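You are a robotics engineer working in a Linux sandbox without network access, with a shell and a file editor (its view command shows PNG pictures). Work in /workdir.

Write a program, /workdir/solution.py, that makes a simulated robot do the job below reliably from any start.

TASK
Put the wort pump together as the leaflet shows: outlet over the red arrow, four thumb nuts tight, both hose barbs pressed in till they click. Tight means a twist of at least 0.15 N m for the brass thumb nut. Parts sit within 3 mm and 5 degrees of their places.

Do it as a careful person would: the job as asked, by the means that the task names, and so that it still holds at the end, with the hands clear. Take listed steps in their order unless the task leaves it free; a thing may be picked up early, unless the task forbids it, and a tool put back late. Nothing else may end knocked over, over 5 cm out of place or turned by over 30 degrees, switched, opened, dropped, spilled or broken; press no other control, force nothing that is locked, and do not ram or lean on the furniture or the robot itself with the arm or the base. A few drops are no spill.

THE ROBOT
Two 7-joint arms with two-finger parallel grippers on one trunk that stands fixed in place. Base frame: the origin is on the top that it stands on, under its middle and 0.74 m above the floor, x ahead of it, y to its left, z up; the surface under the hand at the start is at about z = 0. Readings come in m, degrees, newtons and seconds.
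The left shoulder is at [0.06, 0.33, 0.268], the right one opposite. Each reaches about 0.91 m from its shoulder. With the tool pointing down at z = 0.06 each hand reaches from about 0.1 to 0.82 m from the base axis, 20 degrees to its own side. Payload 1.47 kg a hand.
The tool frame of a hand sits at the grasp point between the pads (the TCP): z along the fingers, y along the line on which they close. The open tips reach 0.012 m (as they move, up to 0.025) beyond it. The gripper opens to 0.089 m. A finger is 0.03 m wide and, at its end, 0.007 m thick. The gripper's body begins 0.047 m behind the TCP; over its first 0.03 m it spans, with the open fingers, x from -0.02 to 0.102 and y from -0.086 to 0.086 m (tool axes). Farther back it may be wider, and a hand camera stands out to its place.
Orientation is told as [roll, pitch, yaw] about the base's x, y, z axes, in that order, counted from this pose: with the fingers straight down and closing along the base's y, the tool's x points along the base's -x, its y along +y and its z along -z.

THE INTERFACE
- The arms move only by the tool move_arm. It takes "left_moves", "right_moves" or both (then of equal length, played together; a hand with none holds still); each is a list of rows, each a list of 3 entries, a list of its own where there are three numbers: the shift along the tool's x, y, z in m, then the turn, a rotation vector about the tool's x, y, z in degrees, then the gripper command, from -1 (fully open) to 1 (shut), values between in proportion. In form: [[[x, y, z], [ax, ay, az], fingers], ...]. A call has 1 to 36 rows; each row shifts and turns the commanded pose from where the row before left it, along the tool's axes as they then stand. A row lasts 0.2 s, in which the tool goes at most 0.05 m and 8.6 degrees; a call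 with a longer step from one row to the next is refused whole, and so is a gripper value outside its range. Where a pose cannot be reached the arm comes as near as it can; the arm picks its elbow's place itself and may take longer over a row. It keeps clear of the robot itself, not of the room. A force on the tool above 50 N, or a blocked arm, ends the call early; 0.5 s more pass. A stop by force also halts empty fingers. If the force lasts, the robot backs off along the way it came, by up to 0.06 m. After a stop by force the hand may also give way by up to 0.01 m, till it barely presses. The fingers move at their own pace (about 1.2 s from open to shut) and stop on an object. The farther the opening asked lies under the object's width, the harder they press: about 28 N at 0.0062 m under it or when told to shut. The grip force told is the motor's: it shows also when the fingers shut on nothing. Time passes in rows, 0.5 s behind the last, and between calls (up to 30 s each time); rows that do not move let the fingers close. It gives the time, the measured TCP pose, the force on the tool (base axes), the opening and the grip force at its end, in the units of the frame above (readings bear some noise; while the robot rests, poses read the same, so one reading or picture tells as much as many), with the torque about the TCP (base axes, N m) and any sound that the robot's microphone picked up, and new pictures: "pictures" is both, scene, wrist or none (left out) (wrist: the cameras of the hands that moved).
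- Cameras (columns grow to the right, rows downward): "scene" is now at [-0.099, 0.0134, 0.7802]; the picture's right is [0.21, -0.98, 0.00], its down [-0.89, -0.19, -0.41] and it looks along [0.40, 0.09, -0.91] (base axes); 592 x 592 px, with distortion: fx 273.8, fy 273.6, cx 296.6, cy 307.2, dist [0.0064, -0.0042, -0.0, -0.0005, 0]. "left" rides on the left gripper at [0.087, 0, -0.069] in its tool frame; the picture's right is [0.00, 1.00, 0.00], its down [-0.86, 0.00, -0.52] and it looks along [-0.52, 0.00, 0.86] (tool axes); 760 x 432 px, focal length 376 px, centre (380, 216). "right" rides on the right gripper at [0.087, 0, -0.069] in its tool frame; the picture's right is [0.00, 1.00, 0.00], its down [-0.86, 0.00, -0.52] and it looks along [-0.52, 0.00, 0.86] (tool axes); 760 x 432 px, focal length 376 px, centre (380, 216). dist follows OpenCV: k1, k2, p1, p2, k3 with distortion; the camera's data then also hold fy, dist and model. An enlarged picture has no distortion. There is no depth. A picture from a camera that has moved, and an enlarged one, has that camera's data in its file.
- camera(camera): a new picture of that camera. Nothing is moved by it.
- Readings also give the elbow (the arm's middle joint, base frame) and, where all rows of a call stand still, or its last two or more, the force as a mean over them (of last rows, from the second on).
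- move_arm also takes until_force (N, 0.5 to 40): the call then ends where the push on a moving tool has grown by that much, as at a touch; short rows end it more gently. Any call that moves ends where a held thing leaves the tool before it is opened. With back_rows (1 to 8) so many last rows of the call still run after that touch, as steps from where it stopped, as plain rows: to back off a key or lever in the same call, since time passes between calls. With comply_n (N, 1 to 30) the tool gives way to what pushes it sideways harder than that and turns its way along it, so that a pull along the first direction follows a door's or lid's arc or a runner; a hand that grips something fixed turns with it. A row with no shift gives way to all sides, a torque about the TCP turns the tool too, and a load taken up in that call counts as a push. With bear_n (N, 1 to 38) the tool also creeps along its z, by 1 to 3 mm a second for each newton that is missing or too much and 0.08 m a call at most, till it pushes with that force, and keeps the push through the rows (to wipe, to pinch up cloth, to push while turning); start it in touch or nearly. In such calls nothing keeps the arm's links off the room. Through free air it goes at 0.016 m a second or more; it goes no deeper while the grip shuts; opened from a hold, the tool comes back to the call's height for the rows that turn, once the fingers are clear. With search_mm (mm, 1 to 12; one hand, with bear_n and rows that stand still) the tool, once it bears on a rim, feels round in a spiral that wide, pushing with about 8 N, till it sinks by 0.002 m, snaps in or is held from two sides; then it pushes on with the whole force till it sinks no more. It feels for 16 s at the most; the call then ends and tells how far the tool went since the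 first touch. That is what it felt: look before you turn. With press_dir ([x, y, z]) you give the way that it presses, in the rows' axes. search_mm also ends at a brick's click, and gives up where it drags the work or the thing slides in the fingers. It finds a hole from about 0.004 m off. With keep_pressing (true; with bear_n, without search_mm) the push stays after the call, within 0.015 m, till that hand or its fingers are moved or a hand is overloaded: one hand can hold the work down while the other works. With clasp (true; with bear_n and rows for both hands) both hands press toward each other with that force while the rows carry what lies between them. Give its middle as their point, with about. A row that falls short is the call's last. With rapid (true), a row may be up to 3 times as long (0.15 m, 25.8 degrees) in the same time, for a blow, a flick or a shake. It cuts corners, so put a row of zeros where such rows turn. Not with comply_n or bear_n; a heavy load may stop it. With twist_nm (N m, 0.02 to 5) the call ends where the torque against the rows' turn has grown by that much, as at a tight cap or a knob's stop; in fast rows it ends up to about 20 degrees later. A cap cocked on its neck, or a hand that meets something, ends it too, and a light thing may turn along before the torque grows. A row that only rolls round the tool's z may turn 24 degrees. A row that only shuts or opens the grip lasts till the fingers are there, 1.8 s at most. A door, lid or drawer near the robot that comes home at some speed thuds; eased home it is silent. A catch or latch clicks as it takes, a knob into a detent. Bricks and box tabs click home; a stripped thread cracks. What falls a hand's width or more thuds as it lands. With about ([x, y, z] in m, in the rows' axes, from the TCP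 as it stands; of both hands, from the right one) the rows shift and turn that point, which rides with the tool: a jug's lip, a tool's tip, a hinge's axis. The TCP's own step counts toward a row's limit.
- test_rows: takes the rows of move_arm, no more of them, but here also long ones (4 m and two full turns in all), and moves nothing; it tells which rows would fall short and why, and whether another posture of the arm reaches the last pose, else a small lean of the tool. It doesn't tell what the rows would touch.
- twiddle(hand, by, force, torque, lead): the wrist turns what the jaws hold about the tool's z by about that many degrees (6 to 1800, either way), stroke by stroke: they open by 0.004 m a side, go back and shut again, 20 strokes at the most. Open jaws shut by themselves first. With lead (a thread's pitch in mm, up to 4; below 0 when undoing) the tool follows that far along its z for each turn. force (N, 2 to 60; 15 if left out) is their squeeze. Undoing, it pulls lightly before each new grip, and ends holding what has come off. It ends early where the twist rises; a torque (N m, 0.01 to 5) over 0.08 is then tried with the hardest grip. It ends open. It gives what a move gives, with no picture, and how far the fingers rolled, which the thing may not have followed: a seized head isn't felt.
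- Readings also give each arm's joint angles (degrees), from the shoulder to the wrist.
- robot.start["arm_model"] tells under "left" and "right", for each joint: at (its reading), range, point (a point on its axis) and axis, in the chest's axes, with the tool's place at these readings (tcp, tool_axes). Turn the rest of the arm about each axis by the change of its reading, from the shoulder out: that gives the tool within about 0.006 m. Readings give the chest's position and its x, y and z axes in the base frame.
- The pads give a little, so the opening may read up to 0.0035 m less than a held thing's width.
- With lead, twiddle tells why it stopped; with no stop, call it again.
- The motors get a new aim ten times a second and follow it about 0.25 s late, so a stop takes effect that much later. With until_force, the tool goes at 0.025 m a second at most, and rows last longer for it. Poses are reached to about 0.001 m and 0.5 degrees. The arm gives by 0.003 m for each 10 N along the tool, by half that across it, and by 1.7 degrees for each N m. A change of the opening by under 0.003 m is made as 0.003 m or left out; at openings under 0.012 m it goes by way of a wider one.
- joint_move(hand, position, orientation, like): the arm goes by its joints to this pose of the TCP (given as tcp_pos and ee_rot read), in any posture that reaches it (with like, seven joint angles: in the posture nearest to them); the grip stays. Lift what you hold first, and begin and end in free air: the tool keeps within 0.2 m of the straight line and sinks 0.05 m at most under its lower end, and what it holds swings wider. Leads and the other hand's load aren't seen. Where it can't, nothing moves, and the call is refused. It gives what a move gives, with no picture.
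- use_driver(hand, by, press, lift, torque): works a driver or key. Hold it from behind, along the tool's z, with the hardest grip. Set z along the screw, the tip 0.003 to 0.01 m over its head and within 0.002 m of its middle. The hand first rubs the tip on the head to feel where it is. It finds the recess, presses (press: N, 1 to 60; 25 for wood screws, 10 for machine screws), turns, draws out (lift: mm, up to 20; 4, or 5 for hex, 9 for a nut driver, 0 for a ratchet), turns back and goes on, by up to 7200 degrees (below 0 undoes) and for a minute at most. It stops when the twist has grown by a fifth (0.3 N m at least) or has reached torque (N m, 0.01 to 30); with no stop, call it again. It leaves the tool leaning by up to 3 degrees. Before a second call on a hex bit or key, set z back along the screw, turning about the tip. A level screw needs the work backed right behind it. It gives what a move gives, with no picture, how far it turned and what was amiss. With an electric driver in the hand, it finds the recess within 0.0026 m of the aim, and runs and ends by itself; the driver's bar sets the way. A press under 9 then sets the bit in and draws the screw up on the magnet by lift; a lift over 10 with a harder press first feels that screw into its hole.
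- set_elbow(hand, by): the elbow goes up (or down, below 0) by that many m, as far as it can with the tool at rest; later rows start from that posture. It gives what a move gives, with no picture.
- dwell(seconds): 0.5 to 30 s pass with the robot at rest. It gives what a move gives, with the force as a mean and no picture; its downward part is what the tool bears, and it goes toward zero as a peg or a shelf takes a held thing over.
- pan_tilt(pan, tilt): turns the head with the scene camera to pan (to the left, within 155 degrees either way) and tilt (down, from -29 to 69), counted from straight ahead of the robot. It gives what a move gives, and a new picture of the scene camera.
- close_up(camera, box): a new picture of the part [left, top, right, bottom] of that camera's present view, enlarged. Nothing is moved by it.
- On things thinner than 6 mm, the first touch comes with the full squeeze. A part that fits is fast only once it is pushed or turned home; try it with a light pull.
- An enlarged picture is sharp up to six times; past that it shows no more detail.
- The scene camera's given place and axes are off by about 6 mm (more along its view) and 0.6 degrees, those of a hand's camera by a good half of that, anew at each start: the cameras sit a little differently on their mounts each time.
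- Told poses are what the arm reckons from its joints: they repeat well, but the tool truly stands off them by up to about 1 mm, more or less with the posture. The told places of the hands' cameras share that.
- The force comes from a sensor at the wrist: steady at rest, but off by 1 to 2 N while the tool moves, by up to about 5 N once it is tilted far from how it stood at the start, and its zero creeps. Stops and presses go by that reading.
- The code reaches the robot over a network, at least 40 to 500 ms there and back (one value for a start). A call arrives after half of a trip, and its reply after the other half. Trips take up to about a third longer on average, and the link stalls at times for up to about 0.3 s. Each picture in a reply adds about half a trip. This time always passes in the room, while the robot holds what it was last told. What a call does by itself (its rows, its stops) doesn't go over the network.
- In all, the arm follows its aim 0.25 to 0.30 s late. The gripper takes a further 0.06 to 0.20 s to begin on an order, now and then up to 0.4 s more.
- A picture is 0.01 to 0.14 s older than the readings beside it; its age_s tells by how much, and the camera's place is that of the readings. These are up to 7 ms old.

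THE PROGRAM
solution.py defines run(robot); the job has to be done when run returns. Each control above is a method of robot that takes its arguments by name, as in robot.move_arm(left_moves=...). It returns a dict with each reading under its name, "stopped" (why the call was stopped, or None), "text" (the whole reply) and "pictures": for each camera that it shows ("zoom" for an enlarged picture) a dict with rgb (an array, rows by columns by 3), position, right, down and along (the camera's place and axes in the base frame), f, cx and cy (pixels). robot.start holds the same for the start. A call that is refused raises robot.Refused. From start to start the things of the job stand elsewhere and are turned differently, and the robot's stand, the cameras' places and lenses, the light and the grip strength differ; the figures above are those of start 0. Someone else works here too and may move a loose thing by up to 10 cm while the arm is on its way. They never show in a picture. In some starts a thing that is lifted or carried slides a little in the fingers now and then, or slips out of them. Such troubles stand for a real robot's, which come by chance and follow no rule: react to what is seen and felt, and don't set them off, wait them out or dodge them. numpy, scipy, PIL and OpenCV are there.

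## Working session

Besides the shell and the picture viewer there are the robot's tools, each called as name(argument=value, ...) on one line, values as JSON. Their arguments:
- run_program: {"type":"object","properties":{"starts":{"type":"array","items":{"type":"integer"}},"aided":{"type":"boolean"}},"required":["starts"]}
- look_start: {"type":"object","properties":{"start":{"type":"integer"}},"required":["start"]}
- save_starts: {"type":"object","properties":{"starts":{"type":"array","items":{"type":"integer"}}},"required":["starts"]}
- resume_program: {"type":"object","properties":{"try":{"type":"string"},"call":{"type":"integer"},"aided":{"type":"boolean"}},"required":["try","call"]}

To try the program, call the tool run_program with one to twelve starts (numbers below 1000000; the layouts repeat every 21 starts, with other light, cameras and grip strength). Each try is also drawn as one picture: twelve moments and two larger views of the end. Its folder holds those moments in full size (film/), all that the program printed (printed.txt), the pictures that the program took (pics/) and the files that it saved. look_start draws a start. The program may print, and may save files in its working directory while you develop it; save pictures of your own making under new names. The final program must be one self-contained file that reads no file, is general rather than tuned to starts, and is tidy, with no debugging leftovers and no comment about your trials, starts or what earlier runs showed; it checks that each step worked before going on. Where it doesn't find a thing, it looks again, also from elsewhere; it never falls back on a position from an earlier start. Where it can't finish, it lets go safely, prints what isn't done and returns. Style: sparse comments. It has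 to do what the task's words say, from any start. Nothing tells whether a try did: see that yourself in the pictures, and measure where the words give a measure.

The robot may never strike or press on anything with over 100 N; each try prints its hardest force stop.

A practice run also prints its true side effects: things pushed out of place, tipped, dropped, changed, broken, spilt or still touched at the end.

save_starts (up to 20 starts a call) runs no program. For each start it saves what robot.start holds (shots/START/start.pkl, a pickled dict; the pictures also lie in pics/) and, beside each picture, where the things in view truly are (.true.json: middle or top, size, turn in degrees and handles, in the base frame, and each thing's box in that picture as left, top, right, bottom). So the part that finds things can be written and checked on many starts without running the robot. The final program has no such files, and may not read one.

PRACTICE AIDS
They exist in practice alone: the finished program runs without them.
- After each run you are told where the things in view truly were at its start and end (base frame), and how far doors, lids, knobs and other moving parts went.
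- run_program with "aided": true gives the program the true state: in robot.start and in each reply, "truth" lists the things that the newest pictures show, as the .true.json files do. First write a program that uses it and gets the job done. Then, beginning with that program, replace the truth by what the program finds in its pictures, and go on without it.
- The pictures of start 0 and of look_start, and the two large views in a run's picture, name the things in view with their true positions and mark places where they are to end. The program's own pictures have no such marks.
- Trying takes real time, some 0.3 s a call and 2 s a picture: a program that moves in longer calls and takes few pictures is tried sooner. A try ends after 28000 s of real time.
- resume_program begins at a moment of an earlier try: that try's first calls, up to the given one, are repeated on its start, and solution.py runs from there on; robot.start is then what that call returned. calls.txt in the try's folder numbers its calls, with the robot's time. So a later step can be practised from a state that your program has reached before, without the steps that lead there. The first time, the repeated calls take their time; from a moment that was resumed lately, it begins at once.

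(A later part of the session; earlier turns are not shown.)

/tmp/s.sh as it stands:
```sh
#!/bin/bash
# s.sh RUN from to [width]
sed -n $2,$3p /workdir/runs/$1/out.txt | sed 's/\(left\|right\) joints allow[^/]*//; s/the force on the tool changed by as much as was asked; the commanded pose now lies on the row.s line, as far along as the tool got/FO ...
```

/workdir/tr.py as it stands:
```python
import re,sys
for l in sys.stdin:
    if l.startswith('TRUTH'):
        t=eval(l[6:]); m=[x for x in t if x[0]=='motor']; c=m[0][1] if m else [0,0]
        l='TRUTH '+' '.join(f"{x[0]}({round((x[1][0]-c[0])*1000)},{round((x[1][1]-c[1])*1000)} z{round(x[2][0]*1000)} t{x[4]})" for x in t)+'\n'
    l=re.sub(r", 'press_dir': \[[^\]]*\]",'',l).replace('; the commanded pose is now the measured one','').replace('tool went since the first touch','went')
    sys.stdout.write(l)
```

```bash
cd /workdir; /tmp/s.sh 030_start114 748 800 200 | head -42; echo; /tmp/s.sh 030_start117 673 720 200 | head -30; echo; grep "^stroke" runs/030_start123/out.txt | awk '{printf "%s%s:%s ", $2,substr($3,1,1),$NF}' | cut -c100-1500
```

```text
screw left 264 0.82 [ 62.  10.  -0. 118.  -0.  53. 137.] [  41.   10.   21.  118.   -5.   53. -124.]
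   546 move_ l [0.2613, 0.3299, 0.4552] [-0.1, 0.2, -121.5] F [-0.3, 0.1, 0.1] w 0.0307 0.1  
   547 joint r [0.2615, -0.33, 0.4556] [-0.2, -0.1, 67.0] F [-0.2, -0.2, -0.3] w 0.0275 0.0  
   548 joint l [0.2956, -0.1066, 0.229] [0.2, 0.3, -105.1] F [-0.4, 0.2, 0.1] w 0.0307 0.1  
pump 0.72 0.56 [-1.1  1.2 -0.9] 0.36
   550 move_ l [0.2959, -0.1054, 0.1785] [-0.1, 0.0, -105.0] F [-0.5, 0.4, 0.3] w 0.0307 0.1  
   551 move_ l [0.2957, -0.1055, 0.1535] [-0.1, 0.0, -105.0] F [-0.4, 0.2, 0.2] w 0.0307 0.1 {uf7} 
   552 test_rows  every row is in reach
   553 move_ l [0.2958, -0.1054, 0.1533] [-0.1, 0.0, -105.0] F [0.3, 0.2, 0.2] w 0.0224 28.0  
   554 move_ l [0.2952, -0.1055, 0.1526] [-0.2, 0.2, -9.0] F [-0.3, -0.6, 0.4] w 0.0224 27.7 {'twist_nm': 0.12} 
stroke 264 False [-0.3 -0.6  0.4] -0.01
   555 move_ l [0.2959, -0.1048, 0.1529] [0.0, 0.0, -105.1] F [1.1, -0.5, 0.1] w 0.0224 27.9  
   556 move_ l [0.2949, -0.1055, 0.1521] [-0.1, 0.0, -9.3] F [-2.4, -0.4, 0.7] w 0.0224 27.6 {'twist_nm': 0.12} 
stroke 528 False [-2.4 -0.4  0.7] 0.01
   557 move_ l [0.2956, -0.1051, 0.1533] [0.0, -0.2, -104.9] F [0.3, 0.2, 0.4] w 0.0227 28.5  
   558 move_ l [0.2952, -0.1054, 0.1527] [-0.2, 0.1, -9.1] F [0.1, -2.7, 1.7] w 0.0227 27.5 {'twist_nm': 0.12} 
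stroke 792 False [ 0.1 -2.7  1.7] 0.0
   559 move_ l [0.2958, -0.1048, 0.1534] [0.0, 0.0, -104.9] F [0.5, -0.1, 0.0] w 0.0227 28.7  
   560 move_ l [0.2951, -0.1054, 0.1526] [-0.1, 0.1, -9.4] F [-2.2, -2.1, 0.0] w 0.0227 28.0 {'twist_nm': 0.12} 
stroke 1056 False [-2.2 -2.1  0. ] 0.01
   561 move_ l [0.2959, -0.1046, 0.1532] [0.0, -0.1, -104.9] F [0.6, -0.3, 0.1] w 0.0227 28.1  
   562 move_ l [0.295, -0.1054, 0.1525] [0.0, 0.0, -9.2] F [-2.0, 0.7, 1.6] w 0.0227 27.9 {'twist_nm': 0.12} 
stroke 1320 False [-2.   0.7  1.6] 0.0
   563 move_ l [0.2956, -0.1053, 0.1529] [-0.1, 0.0, -105.0] F [0.1, -0.6, 0.1] w 0.0224 28.3  
   564 move_ l [0.2954, -0.1055, 0.1522] [-0.1, 0.1, -9.4] F [0.1, -3.1, 0.2] w 0.0224 27.9 {'twist_nm': 0.12} 
stroke 1584 False [ 0.1 -3.1  0.2] -0.04
   565 move_ l [0.2958, -0.1055, 0.1541] [0.0, 0.0, -104.9] F [-1.5, 0.9, 0.8] w 0.0224 27.3  
   566 move_ l [0.2954, -0.1054, 0.1534] [-0.1, -0.1, -9.2] F [-0.2, -3.1, 0.1] w 0.0224 27.9 {'twist_nm': 0.12} 
stroke 1848 False [-0.2 -3.1  0.1] -0.04
   567 move_ l [0.2958, -0.1054, 0.1539] [0.0, 0.1, -104.9] F [-0.3, 1.1, 2.4] w 0.0227 28.1  
   568 move_ l [0.2955, -0.1056, 0.1534] [-0.1, 0.0, 42.7] F [0.0, -2.2, 2.9] w 0.0227 28.3 {'twist_nm': 0.12} 
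stroke 2060 False [ 0.  -2.2  2.9] 0.01
   569 move_ l [0.2956, -0.1055, 0.1532] [-0.2, 0.1, -9.4] F [-0.3, 0.1, 3.6] w 0.0227 27.9 {'twist_nm': 0.12} 
stroke 2112 False [-0.3  0.1  3.6] 0.01
   570 move_ l [0.2955, -0.1051, 0.1527] [0.1, 0.0, -104.9] F [1.7, -0.2, 0.2] w 0.0227 27.1  
   571 move_ l [0.2955, -0.1056, 0.1526] [0.2, 0.1, -175.1] F [-0.6, 1.6, 0.3] w 0.0227 27.3 {'twist_nm': 0.12} / stopped in row 10 (left hand): the torque grew by the amount asked
stroke 2182 True [-0.6  1.6  0.3] -0.13
   572 move_ l [0.2958, -0.1056, 0.1526] [0.2, 0.0, 179.3] F [-0.4, 0.0, 0.1] w 0.0227 27.8  
stroke 2188 True [-0.4  0.   0.1] 0.11
   573 move_ l [0.2958, -0.1056, 0.1526] [0.2, 0.0, 173.3] F [-0.5, 0.4, 0.2] w 0.0227 27.7  
stroke 2194 True [-0.5  0.4  0.2] 0.05
   574 move_ l [0.2958, -0.1057, 0.1527] [0.2, 0.0, 167.2] F [-0.3, 0.0, 0.2] w 0.0221 27.7  

screw left 264 0.72 [ 40. -40.  -0. 164.   0.  56.  70.] [  94.  -60.  -51.  160.  -44.   74. -156.]
   468 move_ l [0.2533, 0.1173, 0.187] [0.1, 9.9, 179.8] F [-0.2, -1.2, 0.0] w 0.0316 0.1  
   469 joint l [0.2571, 0.1653, 0.2278] [0.0, 0.0, -149.9] F [0.0, -1.1, -0.1] w 0.0316 0.0  
pump 0.73 0.6 [ 0.9  0.4 -0. ] 0.46
   471 move_ l [0.2566, 0.1663, 0.1771] [-0.2, 0.0, -150.0] F [-0.3, -1.2, 0.2] w 0.0316 0.2  
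   472 move_ l [0.2568, 0.1659, 0.1522] [-0.2, 0.0, -150.0] F [-0.4, -1.2, -0.2] w 0.0316 0.1 {uf7} 
   473 test_rows  every row is in reach
   474 move_ l [0.2576, 0.1652, 0.1526] [0.1, 0.0, -150.0] F [1.2, -3.7, -0.1] w 0.0224 28.2  
   475 move_ l [0.2569, 0.1655, 0.1518] [-0.2, -0.2, -54.2] F [-1.2, -4.7, 3.7] w 0.022 27.6 {'twist_nm': 0.12} 
stroke 264 False [-1.2 -4.7  3.7] 0.03
   476 move_ l [0.2571, 0.1651, 0.1521] [0.0, 0.1, -150.2] F [1.5, -3.8, -0.2] w 0.0224 28.7  
   477 move_ l [0.2571, 0.1651, 0.1514] [-0.2, -0.3, -54.2] F [0.4, -5.5, -0.3] w 0.0224 27.6 {'twist_nm': 0.12} 
stroke 528 False [ 0.4 -5.5 -0.3] 0.01
   478 move_ l [0.2572, 0.1651, 0.1522] [0.0, 0.0, -150.0] F [1.3, -3.9, -0.3] w 0.0227 27.9  
   479 move_ l [0.2571, 0.1652, 0.1514] [-0.2, -0.3, -54.1] F [0.4, -5.1, 0.1] w 0.0227 27.5 {'twist_nm': 0.12} 
stroke 792 False [ 0.4 -5.1  0.1] 0.0
   480 move_ l [0.2572, 0.1651, 0.1517] [0.1, 0.1, -149.9] F [1.2, -4.5, -0.3] w 0.0227 27.8  
   481 move_ l [0.2571, 0.1648, 0.151] [-0.1, -0.1, -54.2] F [0.1, -5.2, 0.1] w 0.0227 27.9 {'twist_nm': 0.12} 
stroke 1056 False [ 0.1 -5.2  0.1] -0.0
   482 move_ l [0.2572, 0.165, 0.1526] [0.2, 0.0, -150.1] F [0.8, -3.7, -0.2] w 0.0227 27.4  
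   483 move_ l [0.2571, 0.1649, 0.1518] [-0.2, -0.2, -54.2] F [-1.0, -4.7, 2.6] w 0.0227 28.3 {'twist_nm': 0.12} 
stroke 1320 False [-1.  -4.7  2.6] 0.02
   484 move_ l [0.2569, 0.1647, 0.1522] [0.0, -0.1, -150.2] F [0.0, -4.2, -0.1] w 0.0224 28.0  
   485 move_ l [0.2573, 0.1646, 0.1515] [0.0, -0.1, -54.0] F [0.5, -5.2, 0.3] w 0.0224 27.7 {'twist_nm': 0.12} 
stroke 1584 False [ 0.5 -5.2  0.3] -0.02
   486 move_ l [0.2569, 0.1648, 0.1531] [0.1, 0.0, -150.1] F [-1.0, -4.0, 1.5] w 0.0224 28.1  
   487 move_ l [0.2572, 0.1646, 0.1525] [0.1, -0.4, -54.3] F [-1.0, -4.0, 3.7] w 0.0224 27.7 {'twist_nm': 0.12} 
stroke 1848 False [-1.  -4.   3.7] 0.01
   488 move_ l [0.257, 0.1647, 0.1524] [0.0, -0.1, -150.2] F [1.5, -4.3, 0.3] w 0.0227 27.8  
   489 move_ l [0.2573, 0.1648, 0.1515] [-0.1, -0.3, -2.1] F [0.8, -4.9, 0.1] w 0.0227 27.9 {'twist_nm': 0.12} 

0T:-0.18 2196T:0.22 2201T:0.23 2207T:0.28 264F:0.01 528F:0.02 792F:0.01 1056F:0.01 1320F:0.02 1584F:-0.01 1848F:0.0 2060F:-0.02 2112F:0.02 2142T:-0.14 2148T:0.1 2154T:0.14 2160T:0.12 2166T:0.18 2172T:0.18 2178T:0.19 2184T:0.24 2190T:0.22 2196T:0.21 2202T:0.15 2208T:0.08 2216T:-0.14 2217T:-0.13 2217T:-0.06 2218T:-0.08 2218T:-0.09 2219T:-0.03 2219T:-0.07 2219T:-0.07 2219T:-0.09 2220T:-0.07 2220T:-0.08 2220T:-0.07 2221T:-0.09 2222T:-0.09 2222T:-0.11 2223T:-0.11 2224T:-0.12 2224T:-0.13 2225T:-0.16 2226T:-0.15 2226T:-0.15 2227T:-0.16 2228T:-0.2 2229T:-0.21 2231T:-0.19 2233T:-0.24 2235T:-0.27 2238T:-0.18 2239T:-0.2 2240T:-0.22 2242T:-0.24 2244T:-0.21 2245T:-0.17 2246T:-0.13 2247T:-0.1 2247T:-0.09 2248T:-0.05 2248T:-0.08 2249T:-0.06 2249T:-0.07 2249T:-0.08 2249T:-0.08 2250T:-0.07 2250T:-0.07 2251T:-0.11 2251T:-0.09 2252T:-0.09 2252T:-0.1 2253T:-0.11 2253T:-0.12 2254T:-0.12 2254T:-0.12 2254T:-0.13 2255T:-0.14 2255T:-0.15 2256T:-0.14 2257T:-0.14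 2258T:-0.14 2260T:-0.17 2261T:-0.18 2263T:-0.18 2265T:-0.24 2269T:-0.2 2271T:-0.23 2272T:-0.22 2273T:-0.21 2274T:-0.18 2275T:-0.16 2276T:-0.04 2276T:-0.12 2277T:-0.1 2278T:-0.09 2278T:-0.08 2278T:-0.07 2279T:-0.08 2279T:-0.06 2279T:-0.07 2279T:0.07 2280T:-0.07 2280T:-0.07 2281T:-0.11 2282T:-0.1 2282T:-0.11 2283T:-0.11 2283T:-0.13 2284T:-0.13 2284T:-0.13 2285T:-0.13 2286T:-0.14 2286T:-0.14 2287T:-0.16 2289T:-0.19 2290T:-0.19 2291T:-0.2 2293T:-0.23
```

```bash
cd /workdir; /tmp/s.sh 030_start123 605 700 215 | sed -n '/2112/,$p' | head -44; echo; for s in 114 117; do awk '/^screw/{b=""} /^stroke/{b=b sprintf("%s%s:%s ", $2,substr($3,1,1),$NF)} END{print b}' runs/030_start$s/out.txt | cut -c90-800; done
```

```text
stroke 2112 False [0.2 0.  0. ] 0.02
   463 move_ l [0.1716, 0.1522, 0.1538] [-0.1, -0.2, -134.8] F [-0.6, 0.5, 0.4] w 0.0229 27.7  
   464 move_ l [0.1716, 0.1522, 0.1537] [-0.2, -0.1, -165.4] F [0.0, 0.4, 0.3] w 0.0223 27.9 {'twist_nm': 0.12} / stopped in row 5 (left hand): the torque grew by the amount asked
stroke 2142 True [0.  0.4 0.3] -0.14
   465 move_ l [0.1716, 0.1522, 0.1537] [-0.3, -0.1, -170.7] F [-0.1, 0.0, 0.2] w 0.0223 27.6  
stroke 2148 True [-0.1  0.   0.2] 0.1
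   466 move_ l [0.1717, 0.1522, 0.1537] [-0.3, -0.1, -176.7] F [-0.2, -0.1, 0.2] w 0.0223 27.9  
stroke 2154 True [-0.2 -0.1  0.2] 0.14
   467 move_ l [0.1717, 0.1523, 0.1537] [-0.3, -0.1, 177.2] F [0.3, -0.1, 0.3] w 0.022 28.0  
stroke 2160 True [ 0.3 -0.1  0.3] 0.12
   468 move_ l [0.1718, 0.1523, 0.1537] [-0.3, -0.1, 171.4] F [0.0, 0.1, 0.2] w 0.0223 28.7  
stroke 2166 True [0.  0.1 0.2] 0.18
   469 move_ l [0.1719, 0.1522, 0.1536] [-0.3, -0.1, 165.2] F [0.0, -0.4, 0.1] w 0.0223 27.4  
stroke 2172 True [ 0.  -0.4  0.1] 0.18
   470 move_ l [0.172, 0.1522, 0.1536] [-0.3, -0.1, 159.5] F [0.2, -0.4, 0.2] w 0.0223 28.3  
stroke 2178 True [ 0.2 -0.4  0.2] 0.19
   471 move_ l [0.172, 0.1522, 0.1536] [-0.3, -0.1, 153.6] F [-0.2, -0.4, 0.4] w 0.0223 27.9  
stroke 2184 True [-0.2 -0.4  0.4] 0.24
   472 move_ l [0.1721, 0.1522, 0.1536] [0.0, -0.4, 147.5] F [0.1, -0.2, 0.4] w 0.0229 27.6  
stroke 2190 True [ 0.1 -0.2  0.4] 0.22
   473 move_ l [0.1721, 0.152, 0.1535] [0.0, -0.4, 141.4] F [-0.2, -0.7, 0.3] w 0.0229 27.3  
stroke 2196 True [-0.2 -0.7  0.3] 0.21
   474 move_ l [0.1715, 0.1523, 0.1535] [-0.1, -0.4, 135.1] F [0.5, 1.1, 0.7] w 0.0229 28.3  
stroke 2202 True [0.5 1.1 0.7] 0.15
   475 move_ l [0.1716, 0.1523, 0.1535] [-0.2, -0.4, 129.1] F [-0.2, 0.1, 0.1] w 0.0229 28.7  
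stroke 2208 True [-0.2  0.1  0.1] 0.08
   476 move_ l [0.1717, 0.1522, 0.1535] [-0.1, -0.4, 121.1] F [0.2, -0.3, 0.4] w 0.0223 27.9 {'twist_nm': 0.12} / stopped in row 3 (left hand): the torque grew by the amount asked
stroke 2216 True [ 0.2 -0.3  0.4] -0.14
   477 move_ l [0.1717, 0.1522, 0.1535] [-0.1, -0.5, 120.3] F [0.4, 0.2, 0.3] w 0.0223 27.9 {'twist_nm': 0.12} / stopped in row 2 (left hand): the torque grew by the amount asked
stroke 2217 True [0.4 0.2 0.3] -0.13
   478 move_ l [0.1718, 0.1522, 0.1535] [-0.1, -0.5, 119.5] F [-0.1, -0.5, 0.5] w 0.0223 27.8 {'twist_nm': 0.12} / stopped in row 2 (left hand): the torque grew by the amount asked
stroke 2217 True [-0.1 -0.5  0.5] -0.06
   479 move_ l [0.1718, 0.1521, 0.1534] [-0.1, -0.5, 118.7] F [0.3, 0.2, 0.1] w 0.0223 27.8 {'twist_nm': 0.12} / stopped in row 2 (left hand): the torque grew by the amount asked
stroke 2218 True [0.3 0.2 0.1] -0.08
   480 move_ l [0.1718, 0.152, 0.1534] [-0.1, -0.5, 118.5] F [0.1, -0.2, 0.0] w 0.0223 28.0 {'twist_nm': 0.12} / stopped in row 2 (left hand): the torque grew by the amount asked
stroke 2218 True [ 0.1 -0.2  0. ] -0.09
   481 move_ l [0.1718, 0.1521, 0.1534] [-0.1, -0.5, 118.2] F [0.1, 0.1, 0.2] w 0.0223 27.1 {'twist_nm': 0.12} / stopped in row 2 (left hand): the torque grew by the amount asked
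stroke 2219 True [0.1 0.1 0.2] -0.03
   482 move_ l [0.1718, 0.152, 0.1534] [0.0, -0.5, 118.1] F [-0.4, 0.2, 0.5] w 0.0223 28.1 {'twist_nm': 0.12} / stopped in row 2 (left hand): the torque grew by the amount asked
stroke 2219 True [-0.4  0.2  0.5] -0.07
   483 move_ l [0.1718, 0.152, 0.1533] [0.0, -0.6, 118.1] F [0.3, 0.1, 0.4] w 0.0223 28.4 {'twist_nm': 0.12} / stopped in row 2 (left hand): the torque grew by the amount asked
stroke 2219 True [0.3 0.1 0.4] -0.07
   484 move_ l [0.1719, 0.152, 0.1533] [0.0, -0.6, 118.0] F [0.2, -0.4, 0.4] w 0.0223 28.0 {'twist_nm': 0.12} / stopped in row 2 (left hand): the torque grew by the amount asked
stroke 2219 True [ 0.2 -0.4  0.4] -0.09

2F:0.01 2182T:-0.13 2188T:0.11 2194T:0.05 2200T:0.19 2206T:0.2 2212T:0.23 2218T:0.22 2224T:0.17 2230T:0.11 2236T:0.07 2242T:-0.11 2243T:-0.09 2243T:-0.1 2244T:-0.07 2244T:-0.05 2245T:-0.07 2245T:-0.06 2246T:-0.1 2245T:-0.06 2246T:-0.02 2246T:-0.06 2247T:-0.08 2248T:-0.1 2248T:-0.1 2249T:-0.1 2250T:-0.12 2250T:-0.12 2251T:-0.14 2252T:-0.11 2252T:-0.13 2253T:-0.14 2255T:-0.16 2255T:-0.2 2256T:-0.2 2257T:-0.2 2258T:-0.2 2260T:-0.17 2262T:-0.24 2265T:-0.17 2266T:-0.19 2268T:-0.15 2269T:-0.16 2271T:-0.16 2272T:-0.08 2272T:-0.13 2273T:-0.07 2273T:-0.08 2274T:-0.08 2274T:-0.05 2275T:-0.07 2275T:-0.06 2276T:-0.05 2276T:0.11 2282T:0.19 2288T:0.17 2294T:0.07 2304T:-0.07 2305T:-0.11 2305T:-0.02 2305T:-0.06 2306T:
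2F:0.0 2166T:-0.04 2172T:0.09 2178T:0.13 2184T:0.06 2190T:0.15 2196T:0.15 2202T:0.2 2208T:0.17 2214T:0.13 2220T:0.1 2226T:0.06 2228T:-0.15 2230T:-0.17 2231T:-0.17 2231T:-0.11 2232T:-0.05 2233T:-0.05 2233T:-0.09 2234T:-0.03 2234T:-0.04 2234T:-0.08 2235T:-0.06 2235T:-0.06 2235T:-0.07 2235T:-0.03 2236T:-0.04 2236T:-0.1 2236T:-0.08 2236T:-0.07 2238T:-0.09 2238T:-0.06 2238T:-0.09 2238T:-0.1 2238T:-0.09 2240T:-0.15 2240T:-0.11 2241T:-0.1 2242T:-0.17 2243T:-0.13 2243T:-0.01 2245T:-0.16 2247T:-0.22 2248T:-0.15 2250T:-0.23 2253T:-0.22 2254T:-0.14 2255T:-0.16 2257T:-0.15 2257T:-0.17 2258T:-0.11 2259T:-0.12 2259T:-0.08 2260T:-0.09 2261T:-0.05 2261T:-0.06 2260T:0.05 2260T:0.08 2262T:-0.07 2262T:-0.08 2262T:-0.06 2
```

```bash
cd /workdir; /tmp/s.sh 030_start105 778 793 200; echo ...;  /tmp/s.sh 030_start105 812 822 200; grep -n "=== step\|SETBACK" runs/030_start113/out.txt | grep -B1 SETBACK | cut -c1-100
```

```text
   545 move_ l [0.2428, -0.1638, 0.0952] [0.1, 0.0, -9.8] F [-0.5, -0.2, 0.7] w 0.0216 27.9  
   546 joint r [0.1705, -0.1858, 0.4711] [0.0, -0.2, 159.2] F [0.7, 0.8, -0.2] w 0.0195 0.1  
   547 joint r [0.2346, -0.2294, 0.4551] [-0.2, -0.2, 135.9] F [0.5, 0.9, -0.1] w 0.0195 0.0  
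   548 move_ l [0.2479, 0.0054, 0.1982] [39.5, -26.5, 1.9] F [-1.3, 0.0, 0.2] w 0.0216 28.0  
   549 joint l [0.2473, 0.0049, 0.1978] [39.5, -26.5, 1.8] F [-1.6, -0.7, 0.4] w 0.0216 27.8  
   550 move_ l [0.2422, 0.1221, 0.4351] [101.8, -89.8, -36.4] F [-1.9, -0.5, 0.1] w 0.0216 28.0  
   551 move_ l [0.247, 0.1417, 0.2339] [103.6, -89.8, -38.1] F [-1.4, -0.4, 0.2] w 0.0216 27.9  
in hand blue barb 0.94 0.93 shift [ 0.5  0.5 -1. ] [-0.1  0.3 -0.2] turn [0. 0. 0.] [-0.   0.8 -0. ]
   553 move_ l [0.2616, 0.1488, 0.2827] [86.9, -89.8, -21.3] F [-1.3, 0.3, 0.2] w 0.0216 28.6  
   554 move_ l [0.2992, 0.1725, 0.2637] [124.8, -89.9, -59.4] F [-2.3, -0.1, 0.0] w 0.0216 28.0  
pump 0.0 0.0 [ 0.   0.  -0.9] 0.16
   556 move_ l [0.299, 0.172, 0.2644] [124.3, -89.8, -59.0] F [-2.1, -0.6, 0.0] w 0.0216 28.1 {uf12} 
SETBACK the pump is not where it was 
   557 move_ l [0.2976, 0.28, 0.3305] [-4.8, -46.0, 119.0] F [-0.3, -0.2, 0.5] w 0.0216 28.2  
...
   574 joint l [0.2474, 0.1415, 0.2338] [129.7, -89.9, -64.5] F [-1.9, -0.3, 0.1] w 0.0216 27.6  
in hand blue barb 0.93 0.93 shift [ 0.8  0.4 -1. ] [ 0.1  0.2 -0.2] turn [0. 0. 0.] [0.  0.6 0. ]
   576 joint r [0.202, -0.187, 0.455] [-0.2, 0.0, 149.9] F [0.4, 0.8, 0.4] w 0.0195 0.0  
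   577 move_ l [0.1949, 0.1114, 0.2644] [122.1, -89.8, -56.9] F [-2.0, 0.1, 0.0] w 0.0216 27.8  
   578 joint l [0.1951, 0.1116, 0.2645] [132.8, -89.8, -67.5] F [-2.0, 0.1, -0.1] w 0.0216 27.8  
pump 0.0 0.0 [ 0.   0.  -0.9] 0.16
   580 move_ l [0.1952, 0.1115, 0.2645] [130.8, -89.8, -65.6] F [-2.0, 0.1, -0.1] w 0.0216 27.7 {uf12} 
SETBACK the pump is not where it was 
   581 move_ l [0.2696, 0.224, 0.3402] [-2.3, -46.0, 117.6] F [-1.0, 0.3, 0.5] w 0.0216 27.5  
38:=== step 0 housing real 103
45:SETBACK the housing does not look as it should 
--
672:=== step 14 nut real 2782
686:SETBACK the right hand did not get where it should 
785:=== step 15 blue barb real 3461
814:SETBACK the pump is not where it was 
843:SETBACK the pump is not where it was 
```

```bash
cd /workdir; /tmp/s.sh 030_start114 618 748 150 | grep -v " move_ \| joint " ; echo; /tmp/s.sh 030_start117 136 162 170
```

```text
   446 dwell {'seconds': 0.5} 
SETBACK the nut has left the left hand 
pump 0.6 0.57 [-0.2  0.6  1. ] 0.48
confirm nut [-0.01, 0.02, 0.01, 0.0, 0.03, 0.02, 0.02, 0.02]
pump 0.59 0.45 [-0.1  0.1 -0.2] 0.72
confirm nut [0.05, 0.05, 0.04, 0.03, 0.03, 0.03, 0.04, 0.02]
located nut 0.17 0.28 [ 0.2807 -0.0884  0.1606] 89 -10
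SETBACK the nut is not on its seat 
   462 pan_tilt {'pan': -20.01630932386807, 'tilt': 60} 
resurvey 0.77 [-0.    -0.001 -0.001] 0.2
board again [-0.  0.  0.]
trace nut [-0.008 -0.066  0.006]
SETBACK no free way for the left arm 
   488 pan_tilt {'pan': -7.943986711256141, 'tilt': 60} 
resurvey 0.78 [-0.    -0.001 -0.001] 0.1
board again [0. 0. 0.]
located nut 0.38 0.42 [ 0.1039 -0.2921  0.0075] 65 -148
trace nut [-0.008 -0.066  0.006]
located nut 0.54 0.68 [-0.0096 -0.0647  0.0116] 90 131
plan nut [ 0.275 -0.514  0.008] 0 right lean 0 merit 1.71 False
measure nut 0.75 0.53 [ 0.2755 -0.5135  0.    ] 0.0
in hand nut 0.75 0.8 shift [ 2.2 -0.1 -3. ] [-0.  -0.1 -0.4] turn [0. 0. 0.] [ 0.2 -2.1 -0. ]
pump 0.68 0.72 [ 0.7 -1.1  1.3] 0.34
lowered nut [-0.   0.7  1. ] drop 0.0
pump 0.71 0.63 [ 0.3 -0.3 -0.2] 0.28
confirm nut [0.81, 0.81, 0.6, 0.31, 0.25, 0.27, 0.28, 0.25]
screw left 264 0.82 [ 62.  10.  -0. 118.  -0.  53. 137.] [  41.   10.   21.  118.   -5.   53. -124.]

inspect impeller [0.17 0.37 0.01] 255
   96 joint r [0.2181, 0.2792, 0.1849] [0.0, 50.1, -60.3] F [-0.6, 0.3, 2.0] w 0.0276 0.1  
inspect impeller [ 0.15 -0.01  0.01] 207
   98 joint r [0.2218, -0.0758, 0.1851] [0.2, 49.9, -45.1] F [-0.9, 0.2, 1.8] w 0.0276 0.0  
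inspect impeller [0.17 0.3  0.01] 192
   100 joint r [0.2182, 0.2089, 0.1852] [0.1, 50.0, -59.6] F [-0.6, 0.4, 1.9] w 0.0276 0.1  
inspect impeller [-0.06  0.03  0.01] 184
   102 joint l [0.112, 0.1353, 0.4553] [0.2, -0.1, -136.8] F [0.4, -0.2, 0.0] w 0.0888 0.2  
SETBACK no free way for the right arm 
inspect impeller [-0.11  0.01  0.01] 181
SETBACK no free way for the right arm 
inspect impeller [ 0.56 -0.16  0.01] 174
inspect impeller [ 0.47 -0.25  0.01] 168
inspect impeller [ 0.65 -0.08  0.01] 162
inspect impeller [-0.24 -0.01  0.01] 156
   103 joint l [0.1606, 0.1556, 0.4551] [0.1, -0.2, -124.5] F [-0.2, -0.8, -0.1] w 0.0888 0.0  
SETBACK no free way for the right arm 
inspect impeller [0.63 0.08 0.01] 147
   104 joint l [0.2609, 0.3302, 0.4551] [0.1, 0.0, -63.8] F [0.0, -0.7, -0.3] w 0.0888 0.0  
   105 joint r [0.4143, 0.1506, 0.1737] [-7.9, 26.5, -106.4] F [-0.1, 0.3, 0.8] w 0.0276 0.1  
   106 joint r [0.5981, 0.0656, 0.2082] [0.0, 30.0, -149.8] F [0.6, 0.3, -0.1] w 0.0276 0.0  
plan impeller [0.713 0.077 0.012] 0 left lean 12 merit 1.2 False
   108 joint r [0.3751, -0.0428, 0.1466] [1.1, 0.7, -149.2] F [0.3, 0.3, 0.6] w 0.0276 0.0  
```

```bash
cd /workdir; /tmp/s.sh 030_start113 674 690 170; echo; n=$(grep -n "does not go down" runs/030_start121/out.txt | cut -d: -f1); /tmp/s.sh 030_start121 $((n-30)) $((n+22)) 200 | grep -v " joint "; ls runs/030_start114/ov | grep locate
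```

```text
   465 joint l [0.2023, 0.1877, 0.4551] [0.1, 0.4, 142.4] F [0.0, 0.0, 0.2] w 0.0316 0.1  
   466 joint r [0.3516, -0.003, 0.3302] [-30.9, -6.2, -147.2] F [0.2, -0.2, -0.2] w 0.0276 0.0  
   467 joint r [0.1653, 0.2313, 0.0735] [-0.2, 47.0, -29.9] F [0.1, -0.2, -0.4] w 0.0276 0.1  
   469 move_ r [0.1655, 0.231, 0.0735] [-0.3, 47.0, -30.0] F [0.2, -0.2, -0.4] w 0.0324 0.2  
measure nut 0.75 0.59 [0.1234 0.2543 0.    ] 0.0
   471 move_ r [0.1522, 0.2372, 0.0602] [-0.2, 47.0, -30.1] F [0.5, 0.0, 0.0] w 0.0324 0.1  
   472 move_ r [0.1356, 0.2474, 0.0422] [-0.2, 47.0, -30.1] F [0.3, -0.1, -0.2] w 0.0324 0.1 {uf7} right hand out of reach, approached as far as the arm can: row 6 (row 6
   473 move_ r [0.1358, 0.2473, 0.0422] [-0.2, 47.0, -30.1] F [0.4, -0.2, -0.3] w 0.0324 0.0  
   474 move_ r [0.1358, 0.2473, 0.0422] [-0.2, 47.0, -30.1] F [0.4, -0.1, -0.2] w 0.0324 0.1  right hand out of reach, approached as far as the arm can: row 1 (row 1: the
   475 move_ r [0.1643, 0.2298, 0.0737] [-0.2, 47.0, -30.1] F [0.0, -0.1, -0.3] w 0.0324 0.1  
SETBACK the right hand did not get where it should 
   476 joint r [0.3493, -0.0026, 0.3287] [10.3, 29.5, -26.6] F [0.1, -0.2, -0.7] w 0.0324 0.1  
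   477 joint r [0.2605, -0.3306, 0.4558] [0.5, 0.2, -60.0] F [-0.2, -0.2, -0.4] w 0.0324 0.1  
   478 joint l [0.1843, 0.2897, 0.0965] [-0.2, 50.0, 29.8] F [0.2, -0.3, 0.4] w 0.0316 0.0  

in hand impeller 0.52 0.55 shift [ 2.3 -0.5  4.4] [ 2.3 -0.5  4.4] turn [0. 0. 0.] [-0.  -1.2  0. ]
in hand impeller 0.61 0.6 shift [ 1.6 -0.1 -2.2] [ 0.3 -0.1 -0.5] turn [0. 0. 0.] [ 0.  -1.1 -0. ]
pump 0.54 0.82 [0.8 0.2 0.1] 0.2
shaft 0.7 0.88 [-0.1  -0.07 -0.  ]
   115 move_ l [0.3705, 0.1831, 0.1609] [-0.1, -25.0, -114.8] F [-0.1, -0.1, -0.6] w 0.0387 28.1 {uf7} 
   116 move_ l [0.3713, 0.1831, 0.1558] [0.0, -25.0, -114.8] F [0.2, -0.3, 0.6] w 0.0387 28.4 {uf6} / stopped in row 5 (left hand): FORCE
lowered impeller [ 0.2 -0.  32.9] drop 0.0169
   117 move_ l [0.3718, 0.1828, 0.1557] [-0.1, -25.0, -114.8] F [-0.2, 0.0, 1.2] w 0.0387 28.5 {uf6} / stopped in row 3 (left hand): FORCE
lowered impeller [ 0.7 -0.3 32.8] drop 0.0169
   118 move_ l [0.3741, 0.1824, 0.1553] [0.5, -24.9, -115.6] F [-0.4, -0.1, 7.8] w 0.0387 28.1 {'bear_n': 9, 'search_mm': 3} / the left went: [0.0023, 0.0, 0.0]
lowered impeller [ 3.  -0.7 32.4] drop 0.0169
   119 move_ l [0.3731, 0.1822, 0.1554] [0.4, -24.9, -115.1] F [-0.5, 0.1, 2.5] w 0.0387 27.8  
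   120 move_ l [0.3698, 0.1837, 0.1557] [0.0, -25.2, -114.9] F [0.0, 0.0, 0.8] w 0.0387 27.8 {uf6} 
   121 move_ l [0.3701, 0.1836, 0.1557] [0.3, -25.3, -115.0] F [-0.1, -0.1, 1.2] w 0.0387 28.0 {uf6} / stopped in row 3 (left hand): FORCE
lowered impeller [-1.   0.5 32.8] drop 0.0169
   122 move_ l [0.3701, 0.1863, 0.1553] [0.2, -25.1, -116.4] F [-0.4, -0.7, 8.0] w 0.0387 27.9 {'bear_n': 9, 'search_mm': 3} / the left went: [0.0003, 0.0029, -0.0001]
lowered impeller [-1.   3.2 32.4] drop 0.0169
   123 move_ l [0.3693, 0.1858, 0.1555] [-0.4, -25.1, -114.9] F [-0.1, -0.2, 2.4] w 0.0387 28.0  
   124 move_ l [0.3705, 0.1833, 0.1555] [0.0, -24.8, -115.1] F [-0.1, -0.1, 2.5] w 0.0387 28.1 {uf6} 
   125 move_ l [0.3709, 0.1832, 0.1555] [0.3, -24.8, -115.2] F [-0.2, -0.1, 1.3] w 0.0387 27.8 {uf6} / stopped in row 3 (left hand): FORCE
lowered impeller [-0.2  0.1 32.6] drop 0.0169
   126 move_ l [0.3733, 0.1829, 0.1553] [0.6, -25.0, -116.1] F [-0.4, 0.0, 6.4] w 0.0387 27.9 {'bear_n': 9, 'search_mm': 3} / the left went: [0.0021, -0.0001, 0.0]
lowered impeller [ 2.2 -0.2 32.4] drop 0.0169
   127 move_ l [0.3724, 0.1826, 0.1557] [0.4, -25.0, -115.0] F [-0.1, -0.1, 2.5] w 0.0387 28.2  
   128 move_ l [0.3707, 0.1831, 0.1555] [-0.4, -25.0, -114.7] F [0.1, -0.2, 0.4] w 0.0387 28.1 {uf6} 
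   129 move_ l [0.3708, 0.1832, 0.1921] [-0.3, -25.0, -114.6] F [0.0, -0.2, -0.8] w 0.0387 27.5 {uf12} 
SETBACK the impeller does not go down to its seat 
   130 move_ l [0.364, 0.2253, 0.2206] [-0.9, -25.0, -114.3] F [0.0, -0.2, -0.9] w 0.0387 28.2  
   131 move_ l [0.3709, 0.1821, 0.1975] [0.0, -25.3, -174.9] F [-0.1, -0.1, -0.7] w 0.0387 27.8  
in hand impeller 0.55 0.54 shift [ 0.7  0.3 -2.7] [-0.2  0.1 -0.8] turn [0. 0. 0.] [ 0.  -0.1  0. ]
pump 0.53 0.82 [-0.4 -0.2  0.2] 0.15
shaft 0.68 0.87 [0.02 0.17 0.  ]
   135 move_ l [0.3705, 0.1822, 0.1591] [0.0, -25.3, -174.7] F [-0.3, 0.1, -0.3] w 0.0387 28.1 {uf7} 
   136 move_ l [0.3706, 0.1828, 0.1405] [0.0, -25.3, -174.7] F [-0.6, 0.2, 0.8] w 0.0387 27.7 {uf6} / stopped in row 8 (left hand): FORCE
lowered impeller [-0.   0.3 18.1] drop 0.0172
   137 move_ l [0.3706, 0.1828, 0.1404] [0.0, -25.3, -174.7] F [-0.3, 0.0, -0.1] w 0.045 0.0  
   138 move_ l [0.3712, 0.1826, 0.1797] [0.0, -25.2, -174.7] F [-0.2, 0.1, -0.2] w 0.045 0.1  
   139 move_ l [0.3703, 0.1825, 0.2104] [0.0, -25.2, -174.7] F [0.1, -0.1, -0.2] w 0.045 0.2  
pump 0.53 0.78 [ 0.2 -0.2 -0.1] 0.04
shaft 0.55 0.8 [-0.14 -0.01  0.  ]
TRUTH motor(0,0 z0 t0) housing(5,-14 z66 t0) shaft(0,0 z69 t0) impeller(0,0 z83 t0) washer(0,0 z78 t0)
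=== step 4 washer real 721
plan washer [ 0.426 -0.115  0.039] 0 left lean 0 merit 1.43 False
270_locate0.jpg
270_locate1.jpg
270_locate2.jpg
458_locate0.jpg
458_locate1.jpg
458_locate2.jpg
504_locate0.jpg
504_locate1.jpg
504_locate2.jpg
519_locate0.jpg
519_locate1.jpg
519_locate2.jpg
```

```bash
cd /workdir; wc -l src/*.py; cat build.py; cat exp/dev.py; cat exp/e7.py; cat exp/off.py
```

```text
   147 src/10_kin.py
   232 src/20_shapes.py
   172 src/30_space.py
   224 src/40_vision.py
   234 src/45_detect.py
   372 src/50_rig.py
   313 src/60_world.py
   307 src/70_plan.py
   164 src/80_handle.py
   404 src/90_job.py
  2569 total
"""python build.py EXP LAST SHORTS [state.pkl] -> development solution.py"""
import sys,glob,pickle,zlib,base64,re
src=''.join(open(f).read() for f in sorted(glob.glob('/workdir/src/[1-9]*.py')))
src=src.split('\ndef run(robot):')[0]
state=None
if len(sys.argv)>4:
    f=sys.argv[4]; call=int(re.search(r'call(\d+)',f).group(1)); state=base64.b64encode(zlib.compress(pickle.dumps((pickle.load(open(f,'rb')),call)))).decode(); print('resume at call',call)
out=src+open('/workdir/exp/dev.py').read()+f'\nLAST={sys.argv[2]}\nSHORTS={sys.argv[3]}\nSTATE={state!r}\n'+open(f'/workdir/exp/{sys.argv[1]}.py').read()
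compile(out,'solution.py','exec'); open('/workdir/solution.py','w').write(out)

import pickle as _pk, time as _tm, traceback as _tb
_LOG=[]; _OUT=open('out.txt','w'); _T0=_tm.time()
def dbg(*a): print(*a,file=_OUT,flush=True)
_call=Rig.call
CAP=7000
class Cap(BaseException): pass
def _logged(self,control,**kw):
    if _tm.time()-_T0>CAP: raise Cap()
    try: r=_call(self,control,**kw)
    except self.robot.Refused as e:
        dbg('   REFUSED',control,e); raise
    e=dict(control=control,kw=kw,text=r['text'],truth=r.get('truth'),state={k:v for k,v in self.state.items() if k not in('pictures','text','truth','arm_model')},mounts={h.name:h.mount.copy() for h in self.hands})
    if r.get('pictures'): e['pics']={k:{a:b for a,b in p.items() if a!='rgb'} for k,p in r['pictures'].items()}
    _LOG.append(e)
    h=kw.get('hand') or ('left' if 'left_moves' in kw else 'right' if 'right_moves' in kw else None); s=self.state
    extra=' / '.join(l for l in r['text'].split('\n') if not l.startswith(('left_','right_','chest','head pan','clock','stops so far')))
    opts={k:v for k,v in kw.items() if not k.endswith('_moves') and k not in('hand','position','orientation','like')}
    if h and control!='test_rows': dbg(f'   {len(_LOG)} {control[:5]} {h[0]} t{s["clock"]} r{_tm.time()-_T0:.0f}',s[h+'_tcp_pos'],s[h+'_ee_rot'],'F',s[h+'_wrist_force'],'w',s[h+'_width'],s[h+'_finger_force'],opts or '',extra[:260])
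    else: dbg(f'   {len(_LOG)} {control}',opts or '',extra[:200] if control=='test_rows' else '')
    return r
Rig.call=_logged
def _save(robot): _pk.dump(dict(log=_LOG,start={k:v for k,v in robot.start.items() if k!='pictures'}),open('log.pkl','wb')); dbg('real',round(_tm.time()-_T0),'cpu',round(_tm.process_time()))
import os as _os
_os.makedirs('ov',exist_ok=True)
def keep(view,shape,T,tag):
    im=view.rgb.copy()
    for u in view.outline(shape,T)[1]: im[int(round(u[1])),int(round(u[0]))]=(255,0,255)
    cv2.imwrite(f'ov/{len(_LOG):03d}_{tag}.jpg',im[...,::-1],[1,92])
    _LOG[-1].setdefault('fits',[]).append(dict(tag=tag,T=T.copy(),blockers=[(type(b).__name__,dict(b.__dict__)) for b in view.blockers]))
def tell():
    t=next((e['truth'] for e in _LOG[::-1] if e['truth']),[]); m=[x for x in t if x['name']=='pump motor']
    dbg('TRUTH',[(x['name'].split()[-1],x['centre'],x['foot_top_z'],x['yaw'],x['tilt']) for x in t if x['foot_top_z'][1]>0.06])
def snapshot(g,i):
    def enc(p): return {k:v for k,v in p.__dict__.items() if k!='shape'}
    d={k:v for k,v in g.__dict__.items() if k not in('robot','state','hands','parts','motor','board','room','steps')}
    d['parts']=[enc(p) for p in g.parts]; d['room']=[dict(s.__dict__) for s in g.room]; d['step']=i
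    d['hands']=[{k:v for k,v in h.__dict__.items() if k not in('arm','load','hold')} for h in g.hands]
    d['start']={k:_START[k] for k in('arm_model','chest position')}
    _pk.dump(d,open(f'state_{i:02d}_call{len(_LOG)+_BASE}.pkl','wb'))
_BASE=0; _START=None
def restore(robot,cls,blob):
    global _BASE,_START
    import base64,zlib
    d,_BASE=_pk.loads(zlib.decompress(base64.b64decode(blob))); _START=d.pop('start')
    g=cls.__new__(cls); g.robot,g.state=robot,robot.start; g.hands=[]
    for hd in d.pop('hands'):
        h=Hand.__new__(Hand); h.__dict__.update(hd); h.arm=Arm(_START['arm_model'][h.name],np.array(_START['chest position'])); h.load=h.hold=None; g.hands.append(h)
    g.parts=[]
    for e in d.pop('parts'):
        p=Part(e['kind'],e['T']); p.__dict__.update(e); g.parts.append(p)
    g.motor,g.board=[next(p for p in g.parts if p.kind==k) for k in('motor','board')]
    g.room=[]
    for e in d.pop('room'): s=Solid.__new__(Solid); s.__dict__.update(e); g.room.append(s)
    g.steps=leaflet_steps(); g.variety,g.random,g.stale,g.doubt=0,np.random.default_rng(0),False,0.012
    i=d.pop('step'); g.__dict__.update(d); return g,i
SHORT=False; TRIES=9
_seated=Job.seated
Job.seated=lambda self,step: None if SHORT else _seated(self,step)
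def run(robot):
    global _START,SHORT
    i=-1
    try:
        if STATE: g,first=restore(robot,Job,STATE)
        else:
            _START=robot.start; g=Job(robot); g.persist(g.survey); first=0
            dbg([(p.kind,p.middle.round(3).tolist(),round(p.score,2)) for p in g.parts])
        for i,s in list(enumerate(g.steps))[first:LAST]:
            SHORT=i in SHORTS
            snapshot(g,i); dbg('=== step',i,s.kind,'real',round(_tm.time()-_T0)); g.do(s); tell()
        if LAST==17 and not SHORTS:
            s=g.steps[11]; s.turned=0.0; dbg('=== retest')
            try: g.tighten(s)
            except Setback as why: dbg('RETEST',why)
        snapshot(g,LAST); g.stand_down()
    except (Exception,Cap): dbg(_tb.format_exc()); print('ERR at',i)
    try: dbg('mounts',[(h.mount[:3,3]*1000).round(2) for h in g.hands])
    except Exception: pass
    _save(robot)
exec(open('/workdir/exp/lib.py').read())
def dbg(*a): pass
def keep(*a): pass
SHORT=False
def world(run,step,call=None):
    """Job restored from a snapshot, with the readings of a call"""
    f=glob.glob(f'/workdir/runs/{run}/state_{step:02d}_*.pkl')[0]; d=pickle.load(open(f,'rb'))
    L=pickle.load(open(f'/workdir/runs/{run}/log.pkl','rb')); n=call or int(f.split('call')[1][:-4])
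    st=d.pop('start'); g=Job.__new__(Job); g.robot=None; g.state=L['log'][n-1]['state']; g.hands=[]
    for hd in d.pop('hands'):
        h=Hand.__new__(Hand); h.__dict__.update(hd); h.arm=Arm(st['arm_model'][h.name],np.array(st['chest position'])); h.load=h.hold=None; g.hands.append(h)
    g.parts=[]
    for e in d.pop('parts'):
        p=Part(e['kind'],e['T']); p.__dict__.update(e); g.parts.append(p)
    g.motor,g.board=[next(p for p in g.parts if p.kind==k) for k in('motor','board')]
    g.room=[]
    for e in d.pop('room'): s=Solid.__new__(Solid); s.__dict__.update(e); g.room.append(s)
    g.clutter,g.dead_ends,g.fallen,g.astray=0.025,[],set(),{}
    g.steps=leaflet_steps(); d.pop('step'); g.__dict__.update(d); return g,L['log']
```

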